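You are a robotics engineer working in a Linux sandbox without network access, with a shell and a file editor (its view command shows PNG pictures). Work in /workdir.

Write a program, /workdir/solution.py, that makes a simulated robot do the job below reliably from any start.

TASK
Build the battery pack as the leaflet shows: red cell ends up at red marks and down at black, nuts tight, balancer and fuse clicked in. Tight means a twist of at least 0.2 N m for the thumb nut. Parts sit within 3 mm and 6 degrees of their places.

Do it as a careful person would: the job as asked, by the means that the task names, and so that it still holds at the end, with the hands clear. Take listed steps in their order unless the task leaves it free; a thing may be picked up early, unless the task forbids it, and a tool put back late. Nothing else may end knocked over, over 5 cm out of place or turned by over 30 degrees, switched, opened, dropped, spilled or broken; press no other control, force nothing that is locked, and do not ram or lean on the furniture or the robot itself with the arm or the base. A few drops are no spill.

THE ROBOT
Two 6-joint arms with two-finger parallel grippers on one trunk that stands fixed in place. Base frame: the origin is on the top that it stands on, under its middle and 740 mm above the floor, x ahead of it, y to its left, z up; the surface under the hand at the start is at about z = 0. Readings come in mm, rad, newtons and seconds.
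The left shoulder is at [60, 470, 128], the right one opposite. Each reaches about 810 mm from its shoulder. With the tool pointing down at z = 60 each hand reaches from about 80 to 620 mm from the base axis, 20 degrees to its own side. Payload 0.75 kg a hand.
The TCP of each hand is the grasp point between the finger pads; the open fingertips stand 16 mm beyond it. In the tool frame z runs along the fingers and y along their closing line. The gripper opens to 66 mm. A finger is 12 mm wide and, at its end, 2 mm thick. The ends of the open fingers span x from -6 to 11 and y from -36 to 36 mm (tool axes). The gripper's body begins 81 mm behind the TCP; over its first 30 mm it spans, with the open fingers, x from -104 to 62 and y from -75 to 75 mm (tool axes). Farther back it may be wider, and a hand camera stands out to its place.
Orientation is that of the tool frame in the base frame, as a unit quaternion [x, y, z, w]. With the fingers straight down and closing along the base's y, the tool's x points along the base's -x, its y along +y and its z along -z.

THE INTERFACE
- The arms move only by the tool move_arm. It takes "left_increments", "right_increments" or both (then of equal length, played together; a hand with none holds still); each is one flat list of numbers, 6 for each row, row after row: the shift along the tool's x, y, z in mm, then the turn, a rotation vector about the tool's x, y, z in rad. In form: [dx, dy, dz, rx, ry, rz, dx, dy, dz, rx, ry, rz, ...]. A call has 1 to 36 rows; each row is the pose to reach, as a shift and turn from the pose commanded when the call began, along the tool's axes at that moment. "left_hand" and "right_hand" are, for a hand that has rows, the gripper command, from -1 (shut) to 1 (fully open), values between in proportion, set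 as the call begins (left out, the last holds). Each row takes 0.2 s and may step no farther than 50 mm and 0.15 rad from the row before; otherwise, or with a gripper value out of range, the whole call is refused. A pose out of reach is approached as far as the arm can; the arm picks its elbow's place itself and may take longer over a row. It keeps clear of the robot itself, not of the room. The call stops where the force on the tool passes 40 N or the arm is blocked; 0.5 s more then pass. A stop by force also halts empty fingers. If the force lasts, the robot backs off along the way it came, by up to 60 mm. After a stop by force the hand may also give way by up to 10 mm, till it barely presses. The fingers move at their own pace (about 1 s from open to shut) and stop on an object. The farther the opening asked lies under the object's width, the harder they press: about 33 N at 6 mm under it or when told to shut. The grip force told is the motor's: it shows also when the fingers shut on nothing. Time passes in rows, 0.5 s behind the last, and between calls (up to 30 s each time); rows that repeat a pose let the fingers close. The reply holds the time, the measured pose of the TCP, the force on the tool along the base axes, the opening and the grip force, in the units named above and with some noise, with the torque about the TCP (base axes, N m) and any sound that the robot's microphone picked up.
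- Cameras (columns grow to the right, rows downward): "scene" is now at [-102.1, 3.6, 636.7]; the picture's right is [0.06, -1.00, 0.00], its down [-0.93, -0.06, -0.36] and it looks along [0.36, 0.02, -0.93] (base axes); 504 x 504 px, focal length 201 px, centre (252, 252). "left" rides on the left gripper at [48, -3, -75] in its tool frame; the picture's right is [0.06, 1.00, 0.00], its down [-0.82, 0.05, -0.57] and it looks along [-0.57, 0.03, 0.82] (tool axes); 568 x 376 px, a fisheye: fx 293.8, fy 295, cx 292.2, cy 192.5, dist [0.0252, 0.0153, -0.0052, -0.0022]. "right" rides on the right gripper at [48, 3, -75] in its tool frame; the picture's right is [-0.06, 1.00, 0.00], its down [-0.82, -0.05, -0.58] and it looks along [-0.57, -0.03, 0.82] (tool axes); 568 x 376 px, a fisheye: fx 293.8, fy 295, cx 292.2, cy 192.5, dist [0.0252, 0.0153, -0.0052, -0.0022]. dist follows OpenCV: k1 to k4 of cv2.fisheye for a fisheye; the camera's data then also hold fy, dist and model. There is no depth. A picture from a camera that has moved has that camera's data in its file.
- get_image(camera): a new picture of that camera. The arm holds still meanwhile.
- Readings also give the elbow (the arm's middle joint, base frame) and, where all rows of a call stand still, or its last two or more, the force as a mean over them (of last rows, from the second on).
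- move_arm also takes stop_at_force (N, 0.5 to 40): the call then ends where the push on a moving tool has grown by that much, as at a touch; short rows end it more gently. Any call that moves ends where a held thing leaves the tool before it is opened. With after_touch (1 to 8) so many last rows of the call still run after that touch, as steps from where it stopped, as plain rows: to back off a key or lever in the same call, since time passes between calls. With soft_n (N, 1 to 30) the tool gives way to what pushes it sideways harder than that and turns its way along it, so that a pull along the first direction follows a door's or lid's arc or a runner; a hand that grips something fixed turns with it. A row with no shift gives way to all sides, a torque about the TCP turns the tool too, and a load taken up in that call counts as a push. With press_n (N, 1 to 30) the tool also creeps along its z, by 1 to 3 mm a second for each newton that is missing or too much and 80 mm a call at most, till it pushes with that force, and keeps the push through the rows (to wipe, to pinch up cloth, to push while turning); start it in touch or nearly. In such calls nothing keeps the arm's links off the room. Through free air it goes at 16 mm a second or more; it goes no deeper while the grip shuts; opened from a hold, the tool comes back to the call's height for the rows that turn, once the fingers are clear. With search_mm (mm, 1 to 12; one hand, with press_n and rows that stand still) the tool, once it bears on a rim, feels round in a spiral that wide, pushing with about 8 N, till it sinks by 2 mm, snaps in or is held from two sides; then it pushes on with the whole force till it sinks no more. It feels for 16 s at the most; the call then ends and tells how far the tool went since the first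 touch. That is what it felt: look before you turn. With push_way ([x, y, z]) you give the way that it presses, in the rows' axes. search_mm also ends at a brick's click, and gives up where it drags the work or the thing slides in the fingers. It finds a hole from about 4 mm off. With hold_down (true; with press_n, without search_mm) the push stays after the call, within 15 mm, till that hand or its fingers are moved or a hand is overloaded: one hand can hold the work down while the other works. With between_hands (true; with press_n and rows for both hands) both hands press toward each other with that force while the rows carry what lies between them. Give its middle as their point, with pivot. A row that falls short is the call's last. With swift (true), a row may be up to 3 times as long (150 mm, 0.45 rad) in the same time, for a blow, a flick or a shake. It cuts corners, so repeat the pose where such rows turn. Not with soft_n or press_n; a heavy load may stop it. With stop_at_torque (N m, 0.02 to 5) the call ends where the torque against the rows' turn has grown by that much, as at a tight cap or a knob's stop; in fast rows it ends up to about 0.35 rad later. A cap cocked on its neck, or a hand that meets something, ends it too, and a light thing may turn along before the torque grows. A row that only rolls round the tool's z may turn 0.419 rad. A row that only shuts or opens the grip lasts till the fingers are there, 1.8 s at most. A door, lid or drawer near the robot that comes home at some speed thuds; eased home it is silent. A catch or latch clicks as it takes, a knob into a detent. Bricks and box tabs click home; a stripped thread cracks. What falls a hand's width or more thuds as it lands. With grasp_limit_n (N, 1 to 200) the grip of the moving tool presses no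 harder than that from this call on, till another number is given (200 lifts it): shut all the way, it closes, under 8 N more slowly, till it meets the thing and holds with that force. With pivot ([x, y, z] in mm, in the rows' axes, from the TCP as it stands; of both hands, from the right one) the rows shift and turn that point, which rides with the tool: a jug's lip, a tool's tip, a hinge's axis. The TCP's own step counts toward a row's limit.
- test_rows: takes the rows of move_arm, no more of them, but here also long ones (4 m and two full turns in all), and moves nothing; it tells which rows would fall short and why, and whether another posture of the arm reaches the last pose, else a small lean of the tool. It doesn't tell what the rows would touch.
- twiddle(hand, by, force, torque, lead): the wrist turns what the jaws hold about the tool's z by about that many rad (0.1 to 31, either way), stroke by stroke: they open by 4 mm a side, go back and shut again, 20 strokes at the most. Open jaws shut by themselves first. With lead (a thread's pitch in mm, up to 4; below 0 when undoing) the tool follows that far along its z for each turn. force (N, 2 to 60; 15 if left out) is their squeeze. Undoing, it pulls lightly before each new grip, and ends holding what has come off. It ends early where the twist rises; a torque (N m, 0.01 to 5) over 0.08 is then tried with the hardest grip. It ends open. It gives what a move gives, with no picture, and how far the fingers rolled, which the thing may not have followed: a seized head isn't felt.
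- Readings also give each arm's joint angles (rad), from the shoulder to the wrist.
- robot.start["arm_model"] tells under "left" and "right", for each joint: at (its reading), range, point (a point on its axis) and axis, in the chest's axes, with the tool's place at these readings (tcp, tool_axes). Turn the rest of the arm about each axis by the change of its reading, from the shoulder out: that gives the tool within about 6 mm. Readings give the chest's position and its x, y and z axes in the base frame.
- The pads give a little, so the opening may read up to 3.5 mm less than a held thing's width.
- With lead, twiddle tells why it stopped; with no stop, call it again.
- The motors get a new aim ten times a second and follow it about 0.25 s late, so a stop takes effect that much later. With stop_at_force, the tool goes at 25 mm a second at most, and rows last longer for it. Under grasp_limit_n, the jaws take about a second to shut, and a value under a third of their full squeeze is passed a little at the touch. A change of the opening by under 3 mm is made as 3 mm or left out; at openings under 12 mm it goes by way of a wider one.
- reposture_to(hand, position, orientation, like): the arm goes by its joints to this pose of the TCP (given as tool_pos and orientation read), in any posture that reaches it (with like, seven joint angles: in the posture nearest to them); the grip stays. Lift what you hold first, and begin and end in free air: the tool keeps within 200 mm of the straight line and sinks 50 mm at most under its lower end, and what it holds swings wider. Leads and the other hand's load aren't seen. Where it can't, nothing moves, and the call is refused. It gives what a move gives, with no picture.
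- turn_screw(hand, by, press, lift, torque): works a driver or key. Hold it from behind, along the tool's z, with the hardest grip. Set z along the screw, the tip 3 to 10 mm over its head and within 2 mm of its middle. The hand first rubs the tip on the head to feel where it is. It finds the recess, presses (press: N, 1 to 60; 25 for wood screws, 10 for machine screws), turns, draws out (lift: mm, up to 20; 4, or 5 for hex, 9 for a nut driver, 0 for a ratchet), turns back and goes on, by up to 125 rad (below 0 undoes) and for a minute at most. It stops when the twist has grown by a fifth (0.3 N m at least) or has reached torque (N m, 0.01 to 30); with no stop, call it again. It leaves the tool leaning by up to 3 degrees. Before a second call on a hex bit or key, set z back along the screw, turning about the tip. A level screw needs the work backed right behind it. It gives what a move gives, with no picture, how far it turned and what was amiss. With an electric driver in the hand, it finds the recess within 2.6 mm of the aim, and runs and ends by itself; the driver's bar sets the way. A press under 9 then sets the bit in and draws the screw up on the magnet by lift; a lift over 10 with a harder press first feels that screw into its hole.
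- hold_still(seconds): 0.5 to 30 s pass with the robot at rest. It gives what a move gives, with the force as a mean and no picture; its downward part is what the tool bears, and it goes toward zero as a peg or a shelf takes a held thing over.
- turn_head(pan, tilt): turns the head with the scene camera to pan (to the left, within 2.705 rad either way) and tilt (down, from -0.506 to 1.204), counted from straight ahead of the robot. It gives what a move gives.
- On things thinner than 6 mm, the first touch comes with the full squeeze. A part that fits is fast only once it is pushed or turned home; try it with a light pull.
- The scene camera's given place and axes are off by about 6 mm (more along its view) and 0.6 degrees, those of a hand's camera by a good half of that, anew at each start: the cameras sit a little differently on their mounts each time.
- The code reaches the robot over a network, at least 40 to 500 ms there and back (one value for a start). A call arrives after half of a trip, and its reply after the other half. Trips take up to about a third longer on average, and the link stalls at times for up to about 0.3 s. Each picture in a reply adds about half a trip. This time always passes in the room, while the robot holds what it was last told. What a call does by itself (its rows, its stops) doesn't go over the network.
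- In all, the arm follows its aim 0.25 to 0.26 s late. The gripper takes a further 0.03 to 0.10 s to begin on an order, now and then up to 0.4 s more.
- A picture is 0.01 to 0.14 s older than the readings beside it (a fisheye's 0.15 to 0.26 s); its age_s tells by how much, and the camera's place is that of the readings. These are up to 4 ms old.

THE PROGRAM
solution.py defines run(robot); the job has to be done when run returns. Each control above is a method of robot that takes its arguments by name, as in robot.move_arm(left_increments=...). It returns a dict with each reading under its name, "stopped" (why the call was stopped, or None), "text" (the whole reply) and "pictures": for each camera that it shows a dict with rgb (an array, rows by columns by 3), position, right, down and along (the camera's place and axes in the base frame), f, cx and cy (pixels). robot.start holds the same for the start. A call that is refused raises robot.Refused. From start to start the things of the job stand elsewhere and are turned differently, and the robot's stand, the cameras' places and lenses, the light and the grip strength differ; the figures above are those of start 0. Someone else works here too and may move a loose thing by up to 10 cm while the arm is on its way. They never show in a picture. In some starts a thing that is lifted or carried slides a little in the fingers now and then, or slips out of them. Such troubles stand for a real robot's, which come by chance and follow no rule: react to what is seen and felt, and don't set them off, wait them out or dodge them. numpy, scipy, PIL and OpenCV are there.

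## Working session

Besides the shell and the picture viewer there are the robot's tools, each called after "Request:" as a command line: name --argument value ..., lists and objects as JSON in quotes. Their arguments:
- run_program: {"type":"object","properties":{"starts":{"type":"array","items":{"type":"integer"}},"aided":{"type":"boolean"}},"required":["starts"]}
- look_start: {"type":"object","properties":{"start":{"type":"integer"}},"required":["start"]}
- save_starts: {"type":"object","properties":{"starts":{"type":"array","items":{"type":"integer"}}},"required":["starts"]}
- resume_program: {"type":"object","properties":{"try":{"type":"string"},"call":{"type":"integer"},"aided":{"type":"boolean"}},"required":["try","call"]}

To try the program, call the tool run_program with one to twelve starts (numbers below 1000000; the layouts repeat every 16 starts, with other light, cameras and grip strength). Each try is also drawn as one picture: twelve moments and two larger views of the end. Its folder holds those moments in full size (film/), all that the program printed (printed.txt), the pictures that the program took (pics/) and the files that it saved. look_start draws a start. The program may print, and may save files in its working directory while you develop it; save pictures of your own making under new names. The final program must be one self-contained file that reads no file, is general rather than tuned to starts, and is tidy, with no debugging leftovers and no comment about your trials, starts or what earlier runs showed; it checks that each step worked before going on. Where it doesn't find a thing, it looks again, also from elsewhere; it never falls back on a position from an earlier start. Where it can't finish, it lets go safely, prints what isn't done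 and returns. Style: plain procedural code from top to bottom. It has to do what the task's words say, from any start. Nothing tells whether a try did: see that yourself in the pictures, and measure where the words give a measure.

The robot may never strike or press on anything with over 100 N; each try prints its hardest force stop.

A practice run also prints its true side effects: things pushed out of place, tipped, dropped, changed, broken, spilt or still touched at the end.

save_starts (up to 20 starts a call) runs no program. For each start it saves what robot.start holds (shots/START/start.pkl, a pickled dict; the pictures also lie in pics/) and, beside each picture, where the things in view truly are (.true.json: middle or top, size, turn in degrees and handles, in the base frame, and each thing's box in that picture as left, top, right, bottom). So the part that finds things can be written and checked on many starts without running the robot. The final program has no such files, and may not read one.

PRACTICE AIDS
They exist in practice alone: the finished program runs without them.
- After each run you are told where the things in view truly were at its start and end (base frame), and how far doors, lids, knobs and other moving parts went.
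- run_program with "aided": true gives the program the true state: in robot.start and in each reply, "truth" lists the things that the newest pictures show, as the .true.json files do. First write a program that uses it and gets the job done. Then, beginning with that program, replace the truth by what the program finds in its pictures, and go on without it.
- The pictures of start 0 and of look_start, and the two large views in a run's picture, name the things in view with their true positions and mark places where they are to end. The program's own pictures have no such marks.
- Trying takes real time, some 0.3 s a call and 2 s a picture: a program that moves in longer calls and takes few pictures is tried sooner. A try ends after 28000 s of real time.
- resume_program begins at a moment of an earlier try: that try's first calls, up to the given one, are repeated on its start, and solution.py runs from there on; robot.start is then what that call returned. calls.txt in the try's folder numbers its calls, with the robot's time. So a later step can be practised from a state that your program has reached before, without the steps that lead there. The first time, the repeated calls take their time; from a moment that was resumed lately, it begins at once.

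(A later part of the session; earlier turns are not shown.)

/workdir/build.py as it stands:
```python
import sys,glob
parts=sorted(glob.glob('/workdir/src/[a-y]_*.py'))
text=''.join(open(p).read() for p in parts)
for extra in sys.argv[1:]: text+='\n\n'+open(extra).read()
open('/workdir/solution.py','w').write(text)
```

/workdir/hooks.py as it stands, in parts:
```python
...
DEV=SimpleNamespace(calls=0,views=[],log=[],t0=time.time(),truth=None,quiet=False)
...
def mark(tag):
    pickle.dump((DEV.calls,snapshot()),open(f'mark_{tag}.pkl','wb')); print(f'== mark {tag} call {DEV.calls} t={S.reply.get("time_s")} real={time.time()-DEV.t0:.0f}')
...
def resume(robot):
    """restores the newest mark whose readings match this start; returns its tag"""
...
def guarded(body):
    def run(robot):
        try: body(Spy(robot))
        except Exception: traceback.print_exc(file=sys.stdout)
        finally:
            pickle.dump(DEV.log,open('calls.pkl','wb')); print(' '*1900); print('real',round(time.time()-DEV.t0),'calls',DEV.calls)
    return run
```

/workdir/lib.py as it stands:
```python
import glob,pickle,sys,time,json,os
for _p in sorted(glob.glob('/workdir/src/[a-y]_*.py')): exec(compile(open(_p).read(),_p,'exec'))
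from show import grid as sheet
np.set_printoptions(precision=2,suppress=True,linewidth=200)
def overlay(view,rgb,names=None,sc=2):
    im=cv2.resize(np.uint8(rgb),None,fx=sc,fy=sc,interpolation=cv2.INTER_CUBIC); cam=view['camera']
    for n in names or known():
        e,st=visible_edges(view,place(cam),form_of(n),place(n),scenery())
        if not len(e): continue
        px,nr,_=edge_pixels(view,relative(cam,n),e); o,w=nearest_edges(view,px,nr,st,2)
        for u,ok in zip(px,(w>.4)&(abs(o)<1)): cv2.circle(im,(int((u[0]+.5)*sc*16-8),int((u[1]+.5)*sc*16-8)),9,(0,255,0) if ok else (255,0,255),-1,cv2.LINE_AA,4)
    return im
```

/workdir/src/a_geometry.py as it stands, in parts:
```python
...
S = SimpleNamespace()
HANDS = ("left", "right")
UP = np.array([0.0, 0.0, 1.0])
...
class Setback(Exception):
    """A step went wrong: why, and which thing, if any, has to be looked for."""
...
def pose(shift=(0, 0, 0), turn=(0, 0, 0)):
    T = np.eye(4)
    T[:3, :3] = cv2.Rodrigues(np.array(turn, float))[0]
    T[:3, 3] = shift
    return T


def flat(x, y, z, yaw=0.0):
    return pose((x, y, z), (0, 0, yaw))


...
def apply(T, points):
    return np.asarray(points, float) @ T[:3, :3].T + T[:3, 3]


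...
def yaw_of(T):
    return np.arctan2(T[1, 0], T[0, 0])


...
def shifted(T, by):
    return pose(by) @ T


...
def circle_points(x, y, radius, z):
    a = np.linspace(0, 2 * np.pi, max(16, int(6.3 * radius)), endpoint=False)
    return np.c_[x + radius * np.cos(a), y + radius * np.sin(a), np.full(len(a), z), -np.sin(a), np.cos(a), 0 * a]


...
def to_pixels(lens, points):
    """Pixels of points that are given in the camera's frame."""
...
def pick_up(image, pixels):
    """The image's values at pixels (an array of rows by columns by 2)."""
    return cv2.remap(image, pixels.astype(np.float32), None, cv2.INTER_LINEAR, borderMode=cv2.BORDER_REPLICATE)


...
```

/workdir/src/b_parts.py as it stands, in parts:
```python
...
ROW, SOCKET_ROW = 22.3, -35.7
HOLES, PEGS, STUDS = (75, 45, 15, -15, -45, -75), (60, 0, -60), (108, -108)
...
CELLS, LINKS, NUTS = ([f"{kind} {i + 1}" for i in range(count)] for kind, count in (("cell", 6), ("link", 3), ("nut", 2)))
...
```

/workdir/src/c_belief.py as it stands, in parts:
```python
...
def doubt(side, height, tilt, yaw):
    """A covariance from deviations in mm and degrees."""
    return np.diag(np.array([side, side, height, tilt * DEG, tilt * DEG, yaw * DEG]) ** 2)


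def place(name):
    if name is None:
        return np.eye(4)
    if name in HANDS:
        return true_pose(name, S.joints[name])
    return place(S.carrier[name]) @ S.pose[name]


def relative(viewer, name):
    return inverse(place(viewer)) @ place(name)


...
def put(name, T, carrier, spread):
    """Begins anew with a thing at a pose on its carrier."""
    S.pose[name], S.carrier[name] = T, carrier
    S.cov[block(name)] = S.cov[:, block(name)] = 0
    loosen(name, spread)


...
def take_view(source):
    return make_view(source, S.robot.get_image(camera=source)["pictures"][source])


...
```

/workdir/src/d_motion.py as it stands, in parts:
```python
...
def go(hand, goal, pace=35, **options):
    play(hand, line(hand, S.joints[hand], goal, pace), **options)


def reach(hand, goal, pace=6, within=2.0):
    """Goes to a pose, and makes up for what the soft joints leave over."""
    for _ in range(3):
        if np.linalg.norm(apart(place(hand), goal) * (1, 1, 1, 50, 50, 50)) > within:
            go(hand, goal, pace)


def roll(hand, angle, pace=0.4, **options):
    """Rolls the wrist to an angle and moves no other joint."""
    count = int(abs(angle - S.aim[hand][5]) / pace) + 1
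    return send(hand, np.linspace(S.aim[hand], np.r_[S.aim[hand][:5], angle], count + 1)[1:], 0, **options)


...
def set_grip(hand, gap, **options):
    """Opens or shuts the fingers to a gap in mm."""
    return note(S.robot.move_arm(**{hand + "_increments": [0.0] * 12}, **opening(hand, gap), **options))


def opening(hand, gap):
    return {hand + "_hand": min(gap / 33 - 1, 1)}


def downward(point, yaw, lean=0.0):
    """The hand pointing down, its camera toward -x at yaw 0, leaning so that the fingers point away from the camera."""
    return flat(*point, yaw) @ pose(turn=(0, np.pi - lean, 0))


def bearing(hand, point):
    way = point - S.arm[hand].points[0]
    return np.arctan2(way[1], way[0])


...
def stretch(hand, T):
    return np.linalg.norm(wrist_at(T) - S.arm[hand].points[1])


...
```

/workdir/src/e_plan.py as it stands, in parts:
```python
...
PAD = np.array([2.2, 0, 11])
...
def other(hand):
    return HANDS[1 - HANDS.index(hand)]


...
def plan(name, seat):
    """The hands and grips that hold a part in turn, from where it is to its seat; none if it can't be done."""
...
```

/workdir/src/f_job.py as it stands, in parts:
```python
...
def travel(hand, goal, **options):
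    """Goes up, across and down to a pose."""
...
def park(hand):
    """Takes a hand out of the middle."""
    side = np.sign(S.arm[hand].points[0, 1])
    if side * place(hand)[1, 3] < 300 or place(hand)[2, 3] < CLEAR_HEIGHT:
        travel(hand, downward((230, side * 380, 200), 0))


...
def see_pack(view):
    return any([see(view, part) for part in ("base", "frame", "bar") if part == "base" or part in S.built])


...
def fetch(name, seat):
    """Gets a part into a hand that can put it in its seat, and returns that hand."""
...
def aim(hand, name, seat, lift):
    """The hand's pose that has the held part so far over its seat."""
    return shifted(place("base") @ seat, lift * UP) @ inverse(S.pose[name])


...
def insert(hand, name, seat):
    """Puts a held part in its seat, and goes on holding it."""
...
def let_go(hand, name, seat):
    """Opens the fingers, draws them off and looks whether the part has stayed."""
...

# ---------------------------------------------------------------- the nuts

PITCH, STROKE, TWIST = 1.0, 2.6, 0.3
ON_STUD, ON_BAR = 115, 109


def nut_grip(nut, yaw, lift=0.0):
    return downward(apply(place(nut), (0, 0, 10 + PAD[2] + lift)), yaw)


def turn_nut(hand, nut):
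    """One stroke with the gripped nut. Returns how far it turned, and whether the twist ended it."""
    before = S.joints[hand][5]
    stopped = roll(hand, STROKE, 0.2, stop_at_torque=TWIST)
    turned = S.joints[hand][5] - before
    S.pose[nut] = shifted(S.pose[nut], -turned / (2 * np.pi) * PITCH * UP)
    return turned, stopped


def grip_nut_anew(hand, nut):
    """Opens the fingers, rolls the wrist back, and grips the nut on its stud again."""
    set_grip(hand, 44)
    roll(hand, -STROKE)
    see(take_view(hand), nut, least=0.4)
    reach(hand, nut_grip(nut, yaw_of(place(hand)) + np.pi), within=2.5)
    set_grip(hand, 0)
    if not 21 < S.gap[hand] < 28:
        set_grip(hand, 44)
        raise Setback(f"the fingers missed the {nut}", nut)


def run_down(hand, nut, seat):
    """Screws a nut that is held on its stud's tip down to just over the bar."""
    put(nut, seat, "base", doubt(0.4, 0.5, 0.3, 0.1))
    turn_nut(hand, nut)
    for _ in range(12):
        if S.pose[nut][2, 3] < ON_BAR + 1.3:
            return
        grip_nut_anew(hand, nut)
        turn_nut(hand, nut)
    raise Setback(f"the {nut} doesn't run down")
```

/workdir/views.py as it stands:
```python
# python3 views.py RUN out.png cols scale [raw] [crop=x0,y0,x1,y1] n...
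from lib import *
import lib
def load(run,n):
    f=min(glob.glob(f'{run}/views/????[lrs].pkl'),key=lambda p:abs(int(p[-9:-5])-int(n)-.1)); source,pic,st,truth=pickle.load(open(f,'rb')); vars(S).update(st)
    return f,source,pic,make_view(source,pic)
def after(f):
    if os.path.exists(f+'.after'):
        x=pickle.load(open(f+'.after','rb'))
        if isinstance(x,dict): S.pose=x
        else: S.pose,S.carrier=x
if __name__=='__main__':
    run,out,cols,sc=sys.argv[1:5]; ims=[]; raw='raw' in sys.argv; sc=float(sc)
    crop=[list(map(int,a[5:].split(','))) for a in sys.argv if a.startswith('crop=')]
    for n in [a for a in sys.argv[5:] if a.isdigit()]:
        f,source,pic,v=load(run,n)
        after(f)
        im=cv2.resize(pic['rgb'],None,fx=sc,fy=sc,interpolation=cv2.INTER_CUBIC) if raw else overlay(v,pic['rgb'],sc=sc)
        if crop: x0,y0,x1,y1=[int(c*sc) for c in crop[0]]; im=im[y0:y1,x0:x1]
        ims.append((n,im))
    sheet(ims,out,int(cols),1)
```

View /workdir/v/a.png

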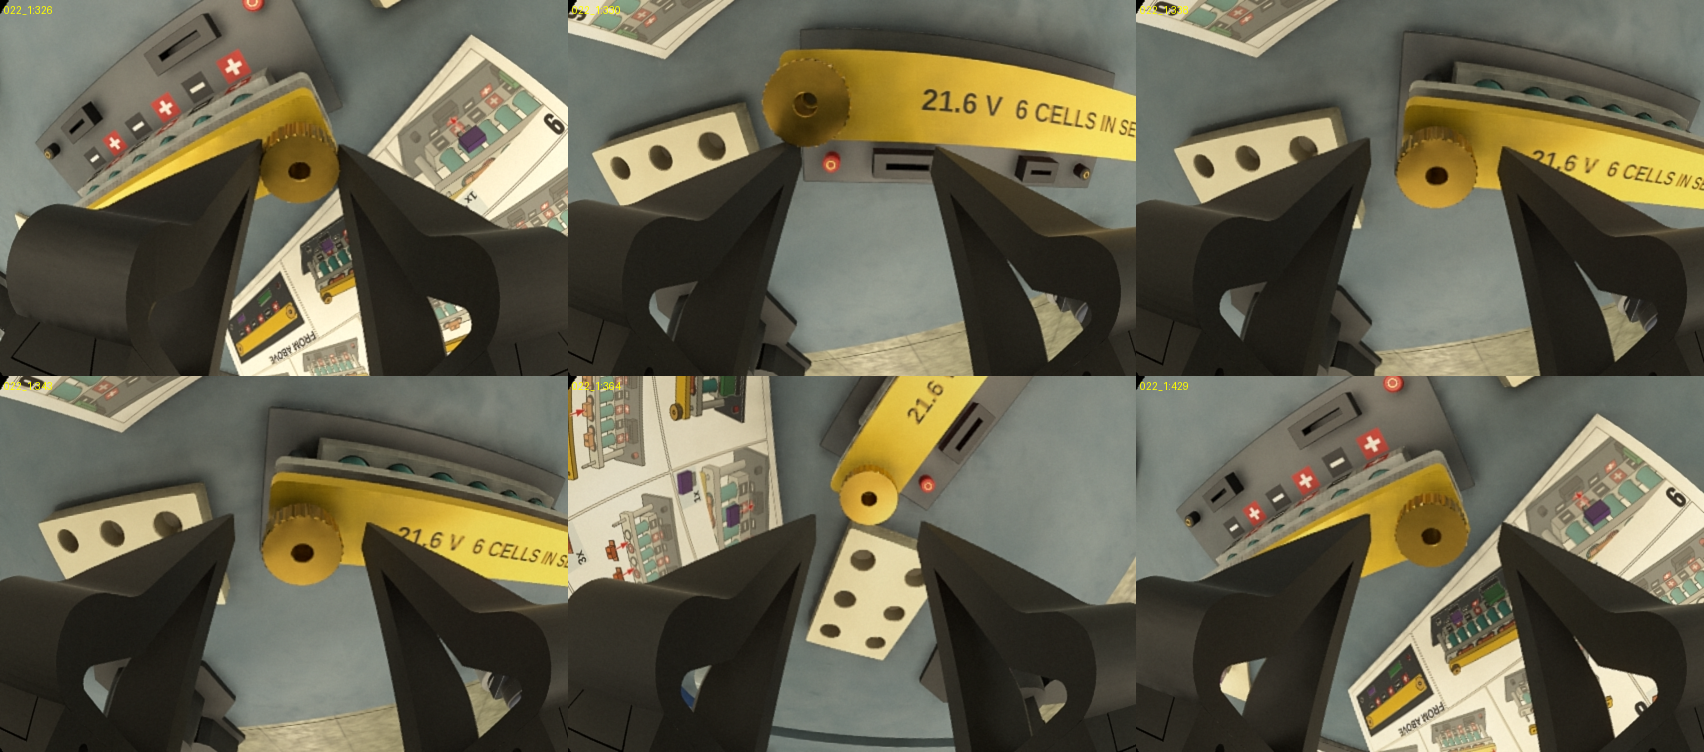

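```bash
cd /workdir && python3 - <<'E'
p='src/f_job.py'; s=open(p).read()
i=s.index('# ---------------------------------------------------------------- the nuts')
s=s[:i]+'''# ---------------------------------------------------------------- the nuts

PITCH, STROKE, TWIST = 1.0, 2.8, 0.3
ON_STUD, ON_BAR = 115, 109


def clockwise(hand):
    """The way that the wrist's joint goes to do up a screw."""
    return np.sign(S.arm[hand].axes[5] @ S.arm[hand].tool[:3, 2])


def nut_grip(nut, yaw, lift=0.0):
    return downward(apply(place(nut), (0, 0, 10 + PAD[2] + lift)), yaw)


def turn_nut(hand, nut, angle, pace, **options):
    """Turns the gripped nut by an angle, or as far as the wrist goes. Returns how far it turned."""
    way, before = clockwise(hand), S.joints[hand][5]
    roll(hand, way * min(way * S.aim[hand][5] + angle, STROKE), pace, **options)
    turned = way * (S.joints[hand][5] - before)
    S.pose[nut] = flat(*S.pose[nut][:2, 3], max(ON_BAR, S.pose[nut][2, 3] - turned / (2 * np.pi) * PITCH))
    if S.gap[hand] < 21:
        raise Setback(f"the fingers slid off the {nut}")
    return turned


def grip_nut(hand, nut):
    """Rolls the open hand back, and grips the nut on its stud anew."""
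    set_grip(hand, 42)
    roll(hand, -clockwise(hand) * STROKE)
    if not see_pack(take_view(hand)):
        raise Setback("the pack isn't where it was", "base")
    reach(hand, nut_grip(nut, yaw_of(place(hand)) + np.pi), within=2.5)
    set_grip(hand, 0)
    if not 21 < S.gap[hand] < 28:
        raise Setback(f"the fingers missed the {nut}", nut)


def go_to_nut(nut):
    """Brings the hand that suits a nut round it, and returns that hand."""
    hand = min(HANDS, key=lambda hand: stretch(hand, nut_grip(nut, 0)))
    yaw = bearing(hand, place(nut)[:3, 3])
    if np.linalg.norm((place(hand) - nut_grip(nut, yaw))[:3, 3]) > 6:
        park(other(hand))
        travel(hand, nut_grip(nut, yaw, 45), **opening(hand, 42))
        for lift in (15, 0):
            if not see_pack(take_view(hand)):
                raise Setback("the pack isn't where it was", "base")
            reach(hand, nut_grip(nut, yaw, lift))
    return hand


def leave_nut(hand):
    set_grip(hand, 42)
    go(hand, shifted(place(hand), 45 * UP), pace=12)


def run_down(nut):
    """Screws a nut down to just over the bar."""
    hand = go_to_nut(nut)
    for _ in range(12):
        left = (S.pose[nut][2, 3] - ON_BAR - 0.7) / PITCH * 2 * np.pi
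        if left < 0.5:
            return leave_nut(hand)
        grip_nut(hand, nut)
        turn_nut(hand, nut, left, 0.4, stop_at_torque=TWIST)
    raise Setback(f"the {nut} doesn't run down")
'''
open(p,'w').write(s)
E
cat > exp8.py <<'E'
def tell(kind=('thumb nut','pack base','clamp bar','balancer module','fuse')):
    for t in DEV.truth or []:
        if t.get('name') in kind and (t['foot_top_z'][0]>60 or t['name']=='pack base' or (t['name'] in('balancer module','fuse') and t['foot_top_z'][0]>12)): print('  TRUE',t['name'],t['centre'],t['foot_top_z'],t['yaw'],t['tilt'],end=';')
    print()
def base_yaw(): return [t['yaw'] for t in DEV.truth if t.get('name')=='pack base'][0]
def body(robot):
    S.heard=''; resume(robot); S.haunts={}; S.built={'frame':1,'bar':1}
    put('frame',flat(ROW,0,72),'base',doubt(.5,1,.5,.3)); put('bar',flat(ROW,0,99),'base',doubt(.5,1,.5,.3))
    for nut,y in zip(NUTS,STUDS):
        seat=flat(ROW,y,ON_STUD)
        if not plan(nut,seat):
            spot=flat(ROW,-60,ON_BAR); h=fetch(nut,spot); let_go(h,nut,insert(h,nut,spot)); tell()
        h=fetch(nut,seat); insert(h,nut,seat); tell()
        put(nut,seat,'base',doubt(.3,.5,.2,.1))
        for k in range(3):
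            try:
                if k==0: turn_nut(h,nut,9,0.3)
                run_down(nut); break
            except Setback as e:
                print('SETBACK',e); leave_nut(h)
        take_view(h); tell(); mark(nut[-1])
    for nut in NUTS[::-1]+NUTS[1:]:
        h=go_to_nut(nut); done=False
        for k in range(4):
            grip_nut(h,nut); tell(); y0=base_yaw()
            for i in range(22):
                t=turn_nut(h,nut,0.25,0.125); tq=S.reply[h+'_wrist_torque'][2]
                if abs(tq)>0.19 or i%4==3: take_view(h); tell()
                print('TURN',round(t,3),tq,S.heard)
                if abs(tq)>0.5 or abs(base_yaw()-y0)>3: done=True; break
            if done: break
        leave_nut(h); take_view(h); tell(); mark('t'+nut[-1])
    for name,y in (('balancer',55),('fuse',-55)):
        seat=flat(SOCKET_ROW,y,12); h=fetch(name,seat); seat=insert(h,name,seat); tell(); let_go(h,name,seat); tell()
run=guarded(body)
E
python3 build.py hooks.py exp8.py
```

```text
(no output)
```

Request:
resume_program --try "017_start1" --call 282 --aided true

```text
start 1: the program ran to its end; ended at 985 s after 195 calls; force stops 0; side effects: bp nut1 is still touched; picture: runs/023_start1/film.png
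truly, at the start (base frame, mm): pack base middle [225.0, 102.0, 58.0], turned -113.0 degrees; round cell middle [292.0, 347.0, 40.0], turned -103.0 degrees; round cell middle [250.0, 411.0, 40.0], turned -53.0 degrees; round cell middle [226.0, 309.0, 40.0], turned -3.0 degrees; round cell middle [281.0, 297.0, 40.0], turned 47.0 degrees; round cell middle [238.0, 360.0, 40.0], turned 97.0 degrees; round cell middle [304.0, 398.0, 40.0], turned 147.0 degrees; cell frame middle [89.0, 233.0, 12.0], turned -91.0 degrees; clamp bar middle [0.0, -180.0, 5.0], turned -72.0 degrees; cell link middle [148.0, -163.0, 15.0], turned -75.0 degrees; cell link middle [170.0, -231.0, 15.0], turned -71.0 degrees; cell link middle [193.0, -299.0, 15.0], turned -67.0 degrees; thumb nut middle [270.0, -246.0, 15.0], turned -72.0 degrees; thumb nut middle [251.0, -299.0, 15.0], turned -72.0 degrees; balancer module middle [223.0, -135.0, 30.0], turned -72.0 degrees; fuse middle [243.0, -195.0, 26.0], turned -72.0 degrees
truly, at the end (base frame, mm): pack base middle [225.0, 102.0, 58.0], turned -113.0 degrees; round cell middle [251.0, 107.0, 50.0], turned -143.0 degrees; round cell middle [239.0, 80.0, 50.0], turned -138.0 degrees; round cell middle [275.0, 162.0, 50.0], turned -60.0 degrees; cell frame middle [245.0, 94.0, 84.0], turned -113.0 degrees; clamp bar middle [245.0, 94.0, 104.0], turned -113.0 degrees; thumb nut middle [287.0, 193.0, 117.0], turned -127.0 degrees; thumb nut middle [202.0, -6.0, 115.0], turned 123.0 degrees; balancer module middle [223.0, -135.0, 30.0], turned -72.0 degrees; fuse middle [242.0, -195.0, 26.0], turned -72.0 degrees; cell carrier middle [264.0, 354.0, 12.0], turned -103.0 degrees; pack parts board middle [208.0, -218.0, 11.0], turned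 -72.0 degrees; leaflet middle [477.0, 110.0, 133.0], turned -83.0 degrees; safety goggles middle [510.0, 580.0, 37.0], turned -100.0 degrees
0, 117.0] [110.0, 124.0] -127.0 0;  TRUE thumb nut [202.0, -6.0, 115.0] [108.0, 123.0] 132.0 0;
TURN 0.25 0.33 
   [477] move r r3  t=984.8 p=[194.0, -11.9, 128.1] F=[-1.1, -2.2, 5.1] gap=20.7  
Traceback (most recent call last):
  File "solution.py", line 1495, in run
    try: body(Spy(robot))
         ~~~~^^^^^^^^^^^^
  File "solution.py", line 1528, in body
    t=turn_nut(h,nut,0.25,0.125); tq=S.reply[h+'_wrist_torque'][2]
  File "solution.py", line 1395, in turn_nut
    raise Setback(f"the fingers slid off the {nut}")
<run_path>.Setback: the fingers slid off the nut 2
                                                                                                                                                                                                                                                                                                                                                                                                                                                                                                                                                                                                                                                                                                                                                                                                                                                                                                                                                                                                                                                                                                                                                                                                                                                                                                                                                                                                                                                                                                                                                                                                                                                                                                                                               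                                                                                                                                                                                                                             
real 1048 calls 477
```

```bash
cd /workdir && cat > sh.sh <<'E'
#!/bin/bash
# sh.sh RUN_startN from to
awk -v a=$2 -v b=${3:-99999} 'match($0,/^ +[[<]([0-9]+)/,m){n=m[1]+0} n>=a&&n<=b' runs/$1/printed.txt | grep -vE 'offsets|out of sight|^ *$' | sed -E "s/TRUE pack base \[([^]]*)\] \[[^]]*\]/B \1/; s/TRUE clamp bar/bar/; s/TRUE thumb nut/nut/g; s/move //; s/\.0([], ;])/\1/g; s/'(left|right)_hand'/h/; s/(\.[0-9]{3})[0-9]+/\1/g; s/ +/ /g; s/\([0-9.]+s\)//; s/'stop_at_torque'/tq/" | cut -c1-${W:-200}
E
chmod +x sh.sh; awk --version 2>&1 | head -1; ./sh.sh 023_start1 326 | grep -vE 'frame:|bar:' | head -220
```

```text
GNU Awk 5.4.1, API 4.1, PMA Avon 8-g1
 [326] l r14 t=692.5 p=[290.9, 194.6, 138.1] F=[3.2, -5.3, 0.5] gap=42.1 
 <327> base: 0.81 step [-2.4 1.2 0.1 0.1 0.1 -0.4] 
 [328] l r2 {h: -1.0} t=696.4 p=[290.1, 195.2, 137.9] F=[1.4, -1, 0.5] gap=24.7 
 [329] l r14 {tq: 0.3} t=700.3 p=[289.3, 194.8, 137.8] F=[1.9, -3, 0.3] gap=24.5 
 [330] l r2 {h: 0.272} t=701.9 p=[289.8, 195.2, 137.8] F=[0.7, -2.1, -0.1] gap=41.6 
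 [331] l r14 t=705.6 p=[290, 195.4, 138.1] F=[1, -1.8, -1.2] gap=41.6 
 <332> base: 0.83 step [ 0. -0.1 0. -0. -0. 0. ] 
 [333] l r2 {h: -1.0} t=708.5 p=[290.1, 194.8, 138.2] F=[3.1, -4.9, -0.1] gap=24.8 
 [334] l r14 {tq: 0.3} t=712.4 p=[289.7, 194.6, 138.1] F=[0.3, -2.9, 0.5] gap=24.8 
 [335] l r2 {h: 0.272} t=714 p=[290.2, 195, 138.2] F=[-0.3, -2.8, -1.6] gap=41.8 
 [336] l r14 t=717.8 p=[290.9, 195.1, 138.6] F=[5.4, -6, 1.1] gap=41.8 
 <337> base: 0.79 step [-0.2 0.1 0. 0. 0. -0. ] 
 [338] l r2 t=720.3 p=[291.1, 194.8, 135.2] F=[-6, 6.5, -2.7] gap=41.8 
 [339] l r2 {h: -1.0} t=722.2 p=[290.5, 193.7, 134.7] F=[-6.6, 5.3, 0.3] gap=25 
 [340] l r14 {tq: 0.3} t=726.1 p=[290.5, 193.7, 134.3] F=[-4.4, 2.6, 0.6] gap=25 
 [341] l r2 {h: 0.272} t=727.7 p=[291.3, 194.1, 134.3] F=[-3.1, 1.8, -0.3] gap=41.9 
 [342] l r14 t=731.5 p=[292.1, 194.5, 134.5] F=[-2.7, 2.7, -1.4] gap=41.9 
 <343> base: 0.73 step [ 0.3 0.2 -0.1 0. -0. 0. ] 
 [344] l r2 {h: -1.0} t=734.4 p=[290.6, 193.4, 134.7] F=[-3.1, 2.2, 0.2] gap=24.5 
 [345] l r14 {tq: 0.3} t=738.2 p=[290.8, 193.7, 134.2] F=[-4.8, 3.2, -0.8] gap=24.5 
 [346] l r2 {h: 0.272} t=739.7 p=[291.4, 194, 134.2] F=[-1.8, 0, 0.2] gap=42.5 
 [347] l r14 t=743.7 p=[292.2, 194.2, 134.6] F=[-0.9, 0.6, -1.1] gap=42.5 
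 <348> base: 0.71 step [ 0.2 -0.2 0. -0. -0. 0. ] 
 [349] l r2 {h: -1.0} t=746.6 p=[290.4, 193.7, 134.5] F=[-4.3, 4.3, -0.5] gap=25 
 [350] l r14 {tq: 0.3} t=750.5 p=[290.4, 193.8, 134.2] F=[-2.4, 1.9, -0.3] gap=24.8 
 [351] l r2 {h: 0.272} t=752 p=[291.3, 194.2, 134.2] F=[-1.6, 0.8, -1.5] gap=41.9 
 [352] l r14 t=755.7 p=[292, 193.8, 134.4] F=[-0.6, 0.2, 0.1] gap=41.9 
 <353> base: 0.76 step [-0.1 0.1 -0.1 0. 0. 0. ] 
 [354] l r2 {h: -1.0} t=758.7 p=[290.9, 193.3, 134.6] F=[-2.9, 2.8, -0.2] gap=25 
 [355] l r7 {tq: 0.3} t=761.2 p=[290, 194.3, 134.2] F=[-3.5, 1.8, 0.2] gap=25 
 [356] l r2 {h: 0.272} t=763.2 p=[290.8, 193.6, 134.2] F=[-2.1, 0.7, -0.9] gap=41.9 
 [357] l r5 t=765.2 p=[290.5, 195.9, 179.8] F=[0.5, -0.8, -5.3] gap=41.9 
 B 224, 102, 58 -113 0; bar [244, 94, 104] [99, 109] -113 0; nut [287, 193, 117] [110, 124] -127 0;
== mark 1 call 358 t=765.2 real=353
 [359] l r12 t=769.9 p=[229.6, 380.9, 200.4] F=[5.1, -3.1, 4.1] gap=41.9 
 [360] r r16 {h: 0.266} t=774.1 p=[252.7, -297.5, 82.8] F=[0.6, -0.1, 2.7] gap=41.4 
 <361> parts tray: 1.00 step [-1.6 0.7 0.3 0.2 0.4 -0.3] 
 <361> nut 2: 0.75 step [-0.7 0.6 1.3 0.1 -0.4 3.8] 
 [362] r r4 t=777.4 p=[246.6, -295.7, 43.4] F=[-0.7, 1.9, 3.9] gap=41.4 
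 <363> parts tray: 1.00 step [ 0.4 -0.4 -0.1 -0.1 -0.1 0. ] 
 <363> nut 2: 0.64 step [-0. 0.2 -0.4 0.1 0. 1.1] 
 [364] r r2 t=779.6 p=[251.4, -298, 46.3] F=[-0.6, 1.4, -5.6] gap=41.4 
 [365] r r4 t=781.4 p=[250.4, -298, 29.1] F=[1.1, -0.7, 3] gap=41.4 
 [366] r r2 {h: -1.0} t=783.2 p=[250, -298.3, 28.3] F=[1.6, -1.3, 4.6] gap=25 
 [367] r r5 t=785.2 p=[250.4, -298.1, 54.4] F=[0.1, -0.4, -5.6] gap=25 
 [368] r r18 t=790.1 p=[195.6, -3.1, 161.9] F=[-2.8, -12.6, -3.6] gap=25 
 <369> base: 0.91 step [-0. 0.6 -1.1 -0. 0.2 0.3] 
 <369> nut 2: 0.78 step [ 0.3 0.2 -1.6 -1.4 0.7 -0. ] 
 [370] r r3 t=794.2 p=[201.4, -5.2, 145] F=[3.9, 13.8, 0.5] gap=25 
 <371> base: 0.71 step [ 0.3 0.5 -0.3 0. 0. -0.1] 
 <371> nut 2: 0.84 step [-0.1 -0.1 0.1 -0.2 -0. 0. ] 
 [372] r r2 t=797 p=[197.9, -4.5, 143.3] F=[5.1, 12.9, 0.9] gap=25 
 [373] r r2 t=798.4 p=[197.4, -4.5, 144.4] F=[-2.9, -9.8, -2.9] gap=25 
 [374] r r2 t=799.8 p=[198.4, -4.2, 143.8] F=[-3.5, -8, -1.8] gap=25 
 [375] r r4 t=801.6 p=[199.2, -3.3, 137.2] F=[-2.6, -8, -1.4] gap=25 
 [376] r r2 t=803 p=[198.7, -3.4, 134.7] F=[0.1, 1.9, 3.2] gap=25 
 <377> base: 0.71 step [-0.1 0.2 -0. 0. 0. 0. ] 
 <377> nut 2: 0.78 step [-0.1 -0.1 0.2 -0.3 0.1 0.1] 
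 B 224, 102, 58 -113 0; bar [244, 94, 104] [99, 109] -113 0; nut [287, 193, 117] [110, 124] -127 0; nut [202, -6, 123] [116, 131] -58 2;
 [378] r r10 t=807.9 p=[198.3, -4.7, 132.9] F=[1.6, 7.1, 5.1] gap=24.8 
 [379] r r2 {h: 0.272} t=810.2 p=[198.3, -4.5, 132.8] F=[0.1, 3.3, -0.1] gap=41.9 
 [380] r r14 t=814.1 p=[200.2, -5.8, 131.3] F=[1.6, 5.6, 3] gap=41.9 
 <381> base: 0.79 step [ 0.1 -2.4 -0.7 -0.4 0.4 -0.3] 
 [382] r r2 t=817.2 p=[199.4, -5.1, 136.1] F=[-4.3, -12, -1.9] gap=41.9 
 [383] r r2 {h: -1.0} t=819 p=[198.3, -4.1, 136.1] F=[-4, -9.9, 0.9] gap=25 
 [384] r r15 {tq: 0.3} t=822.9 p=[198.7, -4.1, 135.7] F=[-4.8, -10.2, -0.4] gap=24.8 
 [385] r r2 {h: 0.272} t=824.4 p=[199.2, -4.1, 135.9] F=[-2.1, -7.2, -1.6] gap=41.9 
 [386] r r14 t=828.3 p=[200.3, -3.4, 136.4] F=[-2.8, -5.8, -0.9] gap=41.9 
 <387> base: 0.76 step [ 0.4 0.5 0.1 0.2 -0. -0.2] 
 [388] r r2 {h: -1.0} t=831.1 p=[199.9, -2.1, 136.4] F=[-2.4, -6.4, -0.9] gap=24.5 
 [389] r r14 {tq: 0.3} t=835 p=[198.2, -1.6, 135.3] F=[-3.2, -8.8, -0.6] gap=24.5 
 [390] r r2 {h: 0.272} t=837.6 p=[198.3, -1.4, 135.2] F=[0.1, 3, 1.1] gap=42.5 
 [391] r r14 t=841.5 p=[201.2, -4.2, 135.1] F=[-0.9, -5.7, -1.8] gap=42.5 
 <392> base: 0.77 step [ 0.3 -0.5 -0.2 -0.1 -0.1 0. ] 
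 [393] r r2 t=843.8 p=[199.5, -4.5, 133.8] F=[4.3, 12.8, 0.7] gap=42.5 
 [394] r r2 {h: -1.0} t=845.6 p=[198.4, -3.8, 133.5] F=[3.5, 11.8, 0.1] gap=25 
 [395] r r14 {tq: 0.3} t=849.4 p=[198.3, -3.7, 132.9] F=[3.2, 7, -0.1] gap=25 
 [396] r r2 {h: 0.272} t=851 p=[197.3, -5.8, 133.5] F=[1, 0.1, -2.9] gap=41.9 
 [397] r r14 t=854.8 p=[196.9, -5.7, 134] F=[-0.3, -2.1, -3.1] gap=41.9 
 <398> base: 0.81 step [-0.5 -0.3 -0.1 -0. 0.1 0. ] 
 [399] r r2 {h: -1.0} t=857.5 p=[197.2, -5.1, 134.3] F=[-1.5, -0.8, 0.4] gap=24.8 
 [400] r r14 {tq: 0.3} t=861.4 p=[198.3, -5.3, 133.6] F=[2.8, 7.4, 0] gap=24.8 
 [401] r r2 {h: 0.272} t=863 p=[197.9, -5.2, 133.8] F=[0.2, 0.4, -2.2] gap=41.8 
 [402] r r14 t=866.8 p=[197.8, -5.8, 134.7] F=[0.6, 1.9, -2] gap=41.8 
 <403> base: 0.73 step [ 0.1 0.4 0.2 0.1 -0. -0. ] 
 [404] r r2 t=869.2 p=[199.6, -4.6, 131.9] F=[-1.3, -3.1, 1.4] gap=41.8 
 [405] r r2 {h: -1.0} t=871 p=[198.6, -3.5, 131.8] F=[-2, -3.8, 1] gap=24.5 
 [406] r r14 {tq: 0.3} t=874.7 p=[198.5, -3.9, 130.7] F=[-0.1, 0.2, 1.8] gap=24.5 
 [407] r r2 {h: 0.272} t=876.3 p=[199, -4.7, 130.5] F=[-0.6, -2.4, 1.7] gap=42.5 
 [408] r r14 t=880.1 p=[198.9, -5.1, 129] F=[-1.3, -2.9, 0.2] gap=42.5 
 <409> base: 0.74 step [ 0.2 0.2 0. 0. -0. -0. ] 
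 [410] r r2 {h: -1.0} t=882.8 p=[197.9, -4.6, 129.1] F=[-1.5, -3.7, 1.1] gap=25 
 [411] r r7 {tq: 0.3} t=885.2 p=[198.7, -2.8, 128.4] F=[0.5, 4.3, 0.3] gap=25 
 [412] r r2 {h: 0.272} t=887.2 p=[198.8, -2.5, 128.4] F=[1.1, 3.7, 1] gap=41.9 
 [413] r r5 t=889.2 p=[198.1, -2.6, 173.1] F=[1.1, 1.8, -4.2] gap=41.9 
 B 225, 102, 58 -113 0; bar [244, 94, 104] [99, 109] -113 0; nut [287, 193, 117] [110, 124] -127 0; nut [202, -6, 117] [110, 124] -164 0;
== mark 2 call 414 t=889.2 real=673
 [415] r r7 {h: 0.272} t=892.3 p=[199.2, -4.4, 176.4] F=[0.2, 2.3, -3.7] gap=41.9 
 <416> base: 0.91 step [-0.1 1.6 0.2 0.2 -0.1 0.2] 
 [417] r r7 t=896.5 p=[199.8, -3.3, 148] F=[-0.7, 0.8, 2.6] gap=41.9 
 [418] r r2 t=897.9 p=[196, -4.4, 143.1] F=[-0.8, -7.4, -0.4] gap=41.9 
 [419] r r2 t=899.2 p=[198.7, -2.3, 146.3] F=[0.3, 0.5, -4] gap=41.9 
 <420> base: 0.87 step [-0. 0.5 -0.5 0. 0. -0.1] 
 [421] r r4 t=902.3 p=[200.8, -3.6, 130.3] F=[-0.3, 1.2, 3.9] gap=41.9 
 [422] r r2 {h: 0.272} t=903.7 p=[200.8, -3.7, 129.9] F=[-0.8, 0.7, 3.9] gap=41.9 
 [423] r r7 t=906.2 p=[200.3, -5.4, 126.4] F=[-2.8, -7.2, -2] gap=41.9 
 <424> base: 0.80 step [-1.8 -1.9 -3.8 -0.4 0.3 -0.2] 
 [425] r r2 t=909.4 p=[196, -2.2, 128.4] F=[-2.1, -9.7, -2.1] gap=41.9 
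 [426] r r2 t=910.7 p=[198.3, -3.1, 127.7] F=[-3.7, -11.6, -2.4] gap=41.9 
 [427] r r2 {h: -1.0} t=912.5 p=[199.5, -2.9, 127.7] F=[-0.6, -3.2, 1.7] gap=25 
 B 225, 102, 58 -113 0; bar [244, 94, 104] [99, 109] -113 0; nut [287, 193, 117] [110, 124] -127 0; nut [202, -6, 117] [110, 124] -163 0;
 [428] r r3 t=914.1 p=[199.7, -3.1, 127.6] F=[-1.1, -4.7, 0.4] gap=25 
TURN 0.253 0.08 
 [429] r r3 t=915.7 p=[199.8, -3.3, 127.6] F=[0.3, -1.1, 2.8] gap=25 
TURN 0.249 0.1 
 [430] r r3 t=917.3 p=[199.7, -3.3, 127.4] F=[-1.2, -2.7, 2.3] gap=25 
TURN 0.254 0.12 
 [431] r r3 t=918.8 p=[199.7, -3.6, 127.3] F=[-0.1, -1.9, 2.1] gap=25 
 B 225, 102, 58 -113 0; bar [244, 94, 104] [99, 109] -113 0; nut [287, 193, 117] [110, 124] -127 0; nut [202, -6, 116] [109, 123] 139 0;
TURN 0.244 0.1 
 [433] r r3 t=921 p=[199.7, -4.1, 127.2] F=[-2.2, -3.8, 2.1] gap=25 
TURN 0.247 0.14 
 [434] r r3 t=922.5 p=[199.6, -4.3, 127.2] F=[-4, -10.2, -1.1] gap=25 
TURN 0.253 0.11 
 [435] r r3 t=924.1 p=[199.5, -4.5, 127.1] F=[-3.1, -7.4, 1.6] gap=24.8 
TURN 0.248 0.13 
 [436] r r3 t=925.7 p=[199.5, -4.6, 127] F=[-0.8, -2.3, 4] gap=24.8 
 B 225, 102, 58 -113 0; bar [244, 94, 104] [99, 109] -113 0; nut [287, 193, 117] [110, 124] -127 0; nut [202, -6, 116] [109, 123] 81 0;
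TURN 0.251 0.13 
 [438] r r3 t=928 p=[199.2, -4.7, 127] F=[0.2, -1.9, 4.6] gap=24.8 
TURN 0.248 0.11 
 [439] r r3 t=929.7 p=[198.7, -4.7, 127.2] F=[0.2, 0.2, 4.7] gap=24.8 
TURN 0.254 0.13 
 [440] r r3 t=931.3 p=[198.4, -4.7, 127.1] F=[-2.6, -9.8, 0.4] gap=24.8 
TURN 0.251 0.14 
 [441] r r3 t=932.9 p=[198.2, -4.8, 127] F=[-3.1, -10.7, 0.3] gap=24.8 
 B 225, 102, 58 -113 0; bar [244, 94, 104] [99, 109] -113 0; nut [287, 193, 117] [110, 124] -127 0; nut [202, -6, 116] [109, 123] 23 0;
TURN 0.249 0.13 
 [443] r r3 t=935.2 p=[198, -4.6, 127] F=[-2.7, -5.7, 2.9] gap=24.7 
TURN 0.252 0.13 
 [444] r r3 t=937.1 p=[197.7, -4.4, 127] F=[-2.6, -6.3, 2.4] gap=24.7 
TURN 0.255 0.07 
 [445] r r3 t=938.7 p=[197.6, -3.9, 126.9] F=[-2.7, -7.7, 0.3] gap=24.7 
TURN 0.245 0.13 
 [446] r r3 t=940.3 p=[197.5, -3.7, 126.9] F=[-4.3, -14.1, 0.1] gap=24.7 
 B 225, 102, 58 -113 0; bar [244, 94, 104] [99, 109] -113 0; nut [287, 193, 117] [110, 124] -127 0; nut [202, -6, 116] [109, 123] -36 0;
TURN 0.247 0.1 
 [448] r r3 t=942.6 p=[197.5, -3.2, 126.9] F=[-3.4, -6.9, 0.2] gap=24.7 
TURN 0.251 0.11 
 [449] r r3 t=944.2 p=[197.5, -2.9, 126.9] F=[-2.6, -7.5, -0.6] gap=24.7 
TURN 0.248 0.13 
 [450] r r3 t=945.7 p=[197.7, -2.7, 126.9] F=[-1.5, -4.4, -0.3] gap=24.7 
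TURN 0.248 0.13 
 [451] r r3 t=947.3 p=[197.9, -2.7, 126.8] F=[-0.8, 1.3, 1.9] gap=24.7 
 B 225, 102, 58 -113 0; bar [245, 94, 104] [99, 110] -113 0; nut [287, 193, 117] [110, 124] -127 0; nut [202, -6, 116] [109, 123] -93 0;
TURN 0.25 0.16 
 [453] r r3 t=949.6 p=[198.2, -2.5, 126.8] F=[-0.2, 1.3, 3.2] gap=24.7 
TURN 0.25 0.12 
 [454] r r3 t=951.2 p=[198.6, -2.4, 126.7] F=[-0.4, -1, 2] gap=24.7 
TURN 0.252 0.11 
 [455] r r2 {h: 0.272} t=952.7 p=[198.7, -2.1, 126.8] F=[-1.7, -4.2, -0.9] gap=41.6 
 [456] r r14 t=956.5 p=[199, -1.7, 126.5] F=[-1.6, -2.9, -0.6] gap=41.6 
 <457> base: 0.83 step [ 1.2 -0.1 1.6 0.1 0.1 -0.5] 
 [458] r r2 t=959.9 p=[199.8, -3.1, 128] F=[3.4, 12.9, -0.4] gap=41.6 
 [459] r r2 {h: -1.0} t=961.6 p=[199.3, -3, 128.2] F=[3.4, 12.1, 1.3] gap=24.7 
 B 225, 102, 58 -113 0; bar [245, 94, 104] [99, 110] -113 0; nut [287, 193, 117] [110, 124] -127 0; nut [202, -6, 116] [109, 123] -122 0;
 [460] r r3 t=963.2 p=[199.4, -3.2, 128.2] F=[1.2, 6.3, 0.4] gap=24.7 
TURN 0.246 0.13 
 [461] r r3 t=964.8 p=[199.6, -3.4, 128.2] F=[1, 5.4, -0.2] gap=24.7 
TURN 0.253 0.12 
 [462] r r3 t=966.3 p=[199.7, -3.6, 128.1] F=[0.6, 1.4, -0.1] gap=24.5 
TURN 0.25 0.13 
 [463] r r3 t=968 p=[199.8, -4, 128] F=[3.9, 12.5, 1] gap=24.5 
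 B 225, 102, 58 -113 0; bar [245, 94, 104] [98, 110] -113 0; nut [287, 193, 117] [110, 124] -127 0; nut [202, -6, 116] [109, 123] -177 0;
TURN 0.251 0.16 
 [465] r r3 t=970.3 p=[199.7, -4.3, 128] F=[1, 7.5, -0.4] gap=24.5 
 B 225, 102, 58 -113 0; bar [245, 94, 104] [98, 110] -113 0; nut [287, 193, 117] [110, 124] -127 0; nut [202, -6, 116] [109, 123] 170 0;
TURN 0.248 0.2 
 [467] r r3 t=972.6 p=[199.6, -4.4, 128.1] F=[1.2, 3, 0.6] gap=24.5 
 B 225, 102, 58 -113 0; bar [245, 94, 104] [98, 110] -113 0; nut [287, 193, 117] [110, 124] -127 0; nut [202, -6, 116] [109, 123] 157 0;
TURN 0.249 0.23 
 [469] r r3 t=974.9 p=[199.6, -4.7, 128.1] F=[-0.5, 0.6, 0.8] gap=24.5 
 B 225, 102, 58 -113 0; bar [245, 94, 104] [98, 110] -113 0; nut [287, 193, 117] [110, 124] -127 0; nut [202, -6, 116] [108, 123] 146 0;
TURN 0.247 0.23 
 [471] r r3 t=977.1 p=[199.5, -4.9, 128.1] F=[2.3, 6.4, -0.2] gap=24.5 
 B 225, 102, 58 -113 0; bar [245, 94, 104] [98, 110] -113 0; nut [287, 193, 117] [110, 124] -127 0; nut [202, -6, 115] [108, 123] 136 0;
TURN 0.249 0.37 
 [473] r r3 t=979.4 p=[199.3, -7.1, 127.9] F=[0, 0.1, 0.7] gap=24.5 
TURN 0.256 0.17 
 [474] r r3 t=980.9 p=[198.5, -9.7, 128.1] F=[0.6, 1.9, 3.4] gap=23.9 
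TURN 0.245 0.15 
 [475] r r3 t=982.5 p=[196.3, -12.1, 128.2] F=[-0.5, -1.3, 5.2] gap=21.4 
 B 225, 102, 58 -113 0; bar [245, 94, 104] [98, 110] -113 0; nut [287, 193, 117] [110, 124] -127 0; nut [202, -6, 115] [108, 123] 132 0;
TURN 0.25 0.33 
 [477] r r3 t=984.8 p=[194, -11.9, 128.1] F=[-1.1, -2.2, 5.1] gap=20.7 
Traceback (most recent call last):
 File "solution.py", line 1495, in run
 try: body(Spy(robot))
 ~~~~^^^^^^^^^^^^
 File "solution.py", line 1528, in body
 t=turn_nut(h,nut,0.25,0.125); tq=S.reply[h+'_wrist_torque'][2]
 File "solution.py", line 1395, in turn_nut
 raise Setback(f"the fingers slid off the {nut}")
<run_path>.Setback: the fingers slid off the nut 2
real 1048 calls 477
```

```bash
cd /workdir && cat > t11.py <<'E'
from views import *
def nut_height(view,y):
    heights=np.arange(105,119,0.25)
    def brightness(r):
        pts=circle_points(ROW,y,r,14)[:,:3]+heights[:,None,None]*UP
        return pick_up(view["image"],to_pixels(view,apply(relative(view["camera"],"base"),pts))).mean(2)
    c=np.percentile(brightness(4.6),25,axis=1)/(np.percentile(brightness(2.2),75,axis=1)+5)
    c=np.log(brightness(4.6)+5).mean(1)-np.log(brightness(2.2)+5).mean(1)
    return heights[c.argmax()],c.max()
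for run,ns,y in (('023_start1',[327,332,337,343,348,353],108),('023_start1',[381,387,392,398,403,409,416,420,424,457],-108),('022_start1',[364,427,429,489],108),('022_start1',[424,492,494],-108)):
    for n in ns:
        f,source,pic,v=load('runs/'+run,n); after(f)
        tr=pickle.load(open(f,'rb'))[3]
        nut=[k for k in NUTS if abs(S.pose[k][1,3]-y)<10][0]
        stud=apply(place('base'),(ROW,y,110))
        t=min([t for t in tr if t.get('name')=='thumb nut'],key=lambda t:np.linalg.norm(t['centre']-stud))
        print(run,n,'seen %.2f %.2f'%nut_height(v,y),'count %.1f'%S.pose[nut][2,3],'true',t['foot_top_z'])
E
OMP_NUM_THREADS=1 python3 t11.py; python3 - <<'E'
import pickle,glob,numpy as np
for p in sorted(glob.glob('/workdir/runs/01[0-7]*/calls.pkl')):
    log=pickle.load(open(p,'rb'))
    print(p.split('/')[-2],[ (h,np.percentile([c[3][h+'_grasp_force'] for c in log if c[3][h+'_grasp_force']>5] or [0],[20,80])) for h in('left','right')])
log=pickle.load(open('/workdir/runs/023_start1/calls.pkl','rb'))
print([c[3]['text'] for c in log if c[0]==459][0])
E
```

```text
023_start1 327 seen 112.50 0.90 count 114.6 true [115.0, 129.0]
023_start1 332 seen 112.25 1.24 count 113.7 true [114.0, 128.0]
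023_start1 337 seen 111.75 1.37 count 112.8 true [113.0, 127.0]
023_start1 343 seen 110.75 1.46 count 111.9 true [112.0, 126.0]
023_start1 348 seen 109.75 1.35 count 111.0 true [111.0, 125.0]
023_start1 353 seen 108.75 1.51 count 110.1 true [111.0, 125.0]
023_start1 381 seen 113.50 0.92 count 114.6 true [114.0, 128.0]
023_start1 387 seen 111.75 0.99 count 113.7 true [114.0, 128.0]
023_start1 392 seen 111.25 0.91 count 112.8 true [113.0, 127.0]
023_start1 398 seen 109.50 0.68 count 111.9 true [112.0, 126.0]
023_start1 403 seen 109.25 0.83 count 111.0 true [111.0, 125.0]
023_start1 409 seen 109.00 0.73 count 110.1 true [110.0, 124.0]
023_start1 416 seen 108.00 1.03 count 109.7 true [110.0, 124.0]
023_start1 420 seen 108.00 1.30 count 109.7 true [110.0, 124.0]
023_start1 424 seen 111.50 1.04 count 109.7 true [110.0, 124.0]
023_start1 457 seen 108.25 0.45 count 109.0 true [109.0, 123.0]
022_start1 364 seen 114.50 1.04 count 110.5 true [115.0, 129.0]
022_start1 427 seen 112.25 1.03 count 110.6 true [115.0, 129.0]
022_start1 429 seen 112.25 1.10 count 110.6 true [115.0, 129.0]
022_start1 489 seen 114.50 1.19 count 106.2 true [115.0, 129.0]
022_start1 424 seen 108.50 0.48 count 104.9 true [109.0, 123.0]
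022_start1 492 seen 106.75 0.77 count 104.9 true [109.0, 123.0]
022_start1 494 seen 107.25 0.97 count 104.9 true [109.0, 123.0]
010_start0 [('left', array([32.72, 33.3 ])), ('right', array([0., 0.]))]
010_start1 [('left', array([21.8, 22.3])), ('right', array([0., 0.]))]
010_start4 [('left', array([26.9, 27.2])), ('right', array([0., 0.]))]
010_start8 [('left', array([32.7, 33.3])), ('right', array([0., 0.]))]
011_start0 [('left', array([32.76, 33.2 ])), ('right', array([0., 0.]))]
011_start1 [('left', array([21.8 , 22.24])), ('right', array([0., 0.]))]
011_start4 [('left', array([26.74, 27.1 ])), ('right', array([0., 0.]))]
011_start8 [('left', array([32.8, 33.3])), ('right', array([0., 0.]))]
012_start0 [('left', array([0., 0.])), ('right', array([0., 0.]))]
013_start0 [('left', array([0., 0.])), ('right', array([0., 0.]))]
014_start0 [('left', array([32.86, 33.3 ])), ('right', array([0., 0.]))]
015_start0 [('left', array([0., 0.])), ('right', array([0., 0.]))]
016_start0 [('left', array([32.8, 33.3])), ('right', array([0., 0.]))]
016_start1 [('left', array([21.8 , 22.32])), ('right', array([21.7 , 22.14]))]
016_start4 [('left', array([26.8, 27.2])), ('right', array([0., 0.]))]
016_start8 [('left', array([32.7, 33.1])), ('right', array([0., 0.]))]
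017_start0 [('left', array([32.8 , 33.28])), ('right', array([32.8, 33.3]))]
017_start1 [('left', array([21.8, 22.2])), ('right', array([21.7 , 22.16]))]
017_start4 [('left', array([26.7, 27.2])), ('right', array([26.8, 27.3]))]
017_start8 [('left', array([32.8, 33.2])), ('right', array([32.8, 33.3]))]
time_s: 961.6
left_tool_pos: [228.4, 382.3, 199.5]
left_orientation: [-0.023, 1.0, 0.011, 0.003]
left_contact_force: [0.4, 0.2, 1.0]
left_mean force: [0.06, -0.03, 0.05]
left_wrist_torque: [0.0, -0.01, 0.0]
left_finger_gap: 41.9
left_grasp_force: 0.1
left_joint angles: [0.501, -0.559, 0.0, 2.178, -0.021, 1.529, 0.55]
left_elbow: [-35.0, 522.0, 414.1]
right_tool_pos: [199.3, -3.0, 128.2]
right_orientation: [0.9, 0.436, -0.011, -0.02]
right_contact_force: [3.4, 12.1, 1.3]
right_mean force: [3.86, 13.15, 0.13]
right_wrist_torque: [-0.01, 0.02, 0.09]
right_finger_gap: 24.7
right_grasp_force: 22.5
right_joint angles: [1.264, 0.464, 0.0, 1.248, 0.044, 1.415, -2.787]
right_elbow: [116.9, -290.9, 370.2]
right joints allow a turn about the tool's z of: [5.76, -0.175]
chest position: [0.2, -0.0, 128.2]
chest axes: [[1.0, 0.0, 0.0], [0.0, 1.0, 0.0], [0.0, 0.0, 1.0]]
head pan, tilt: [0.051, 1.201]
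```

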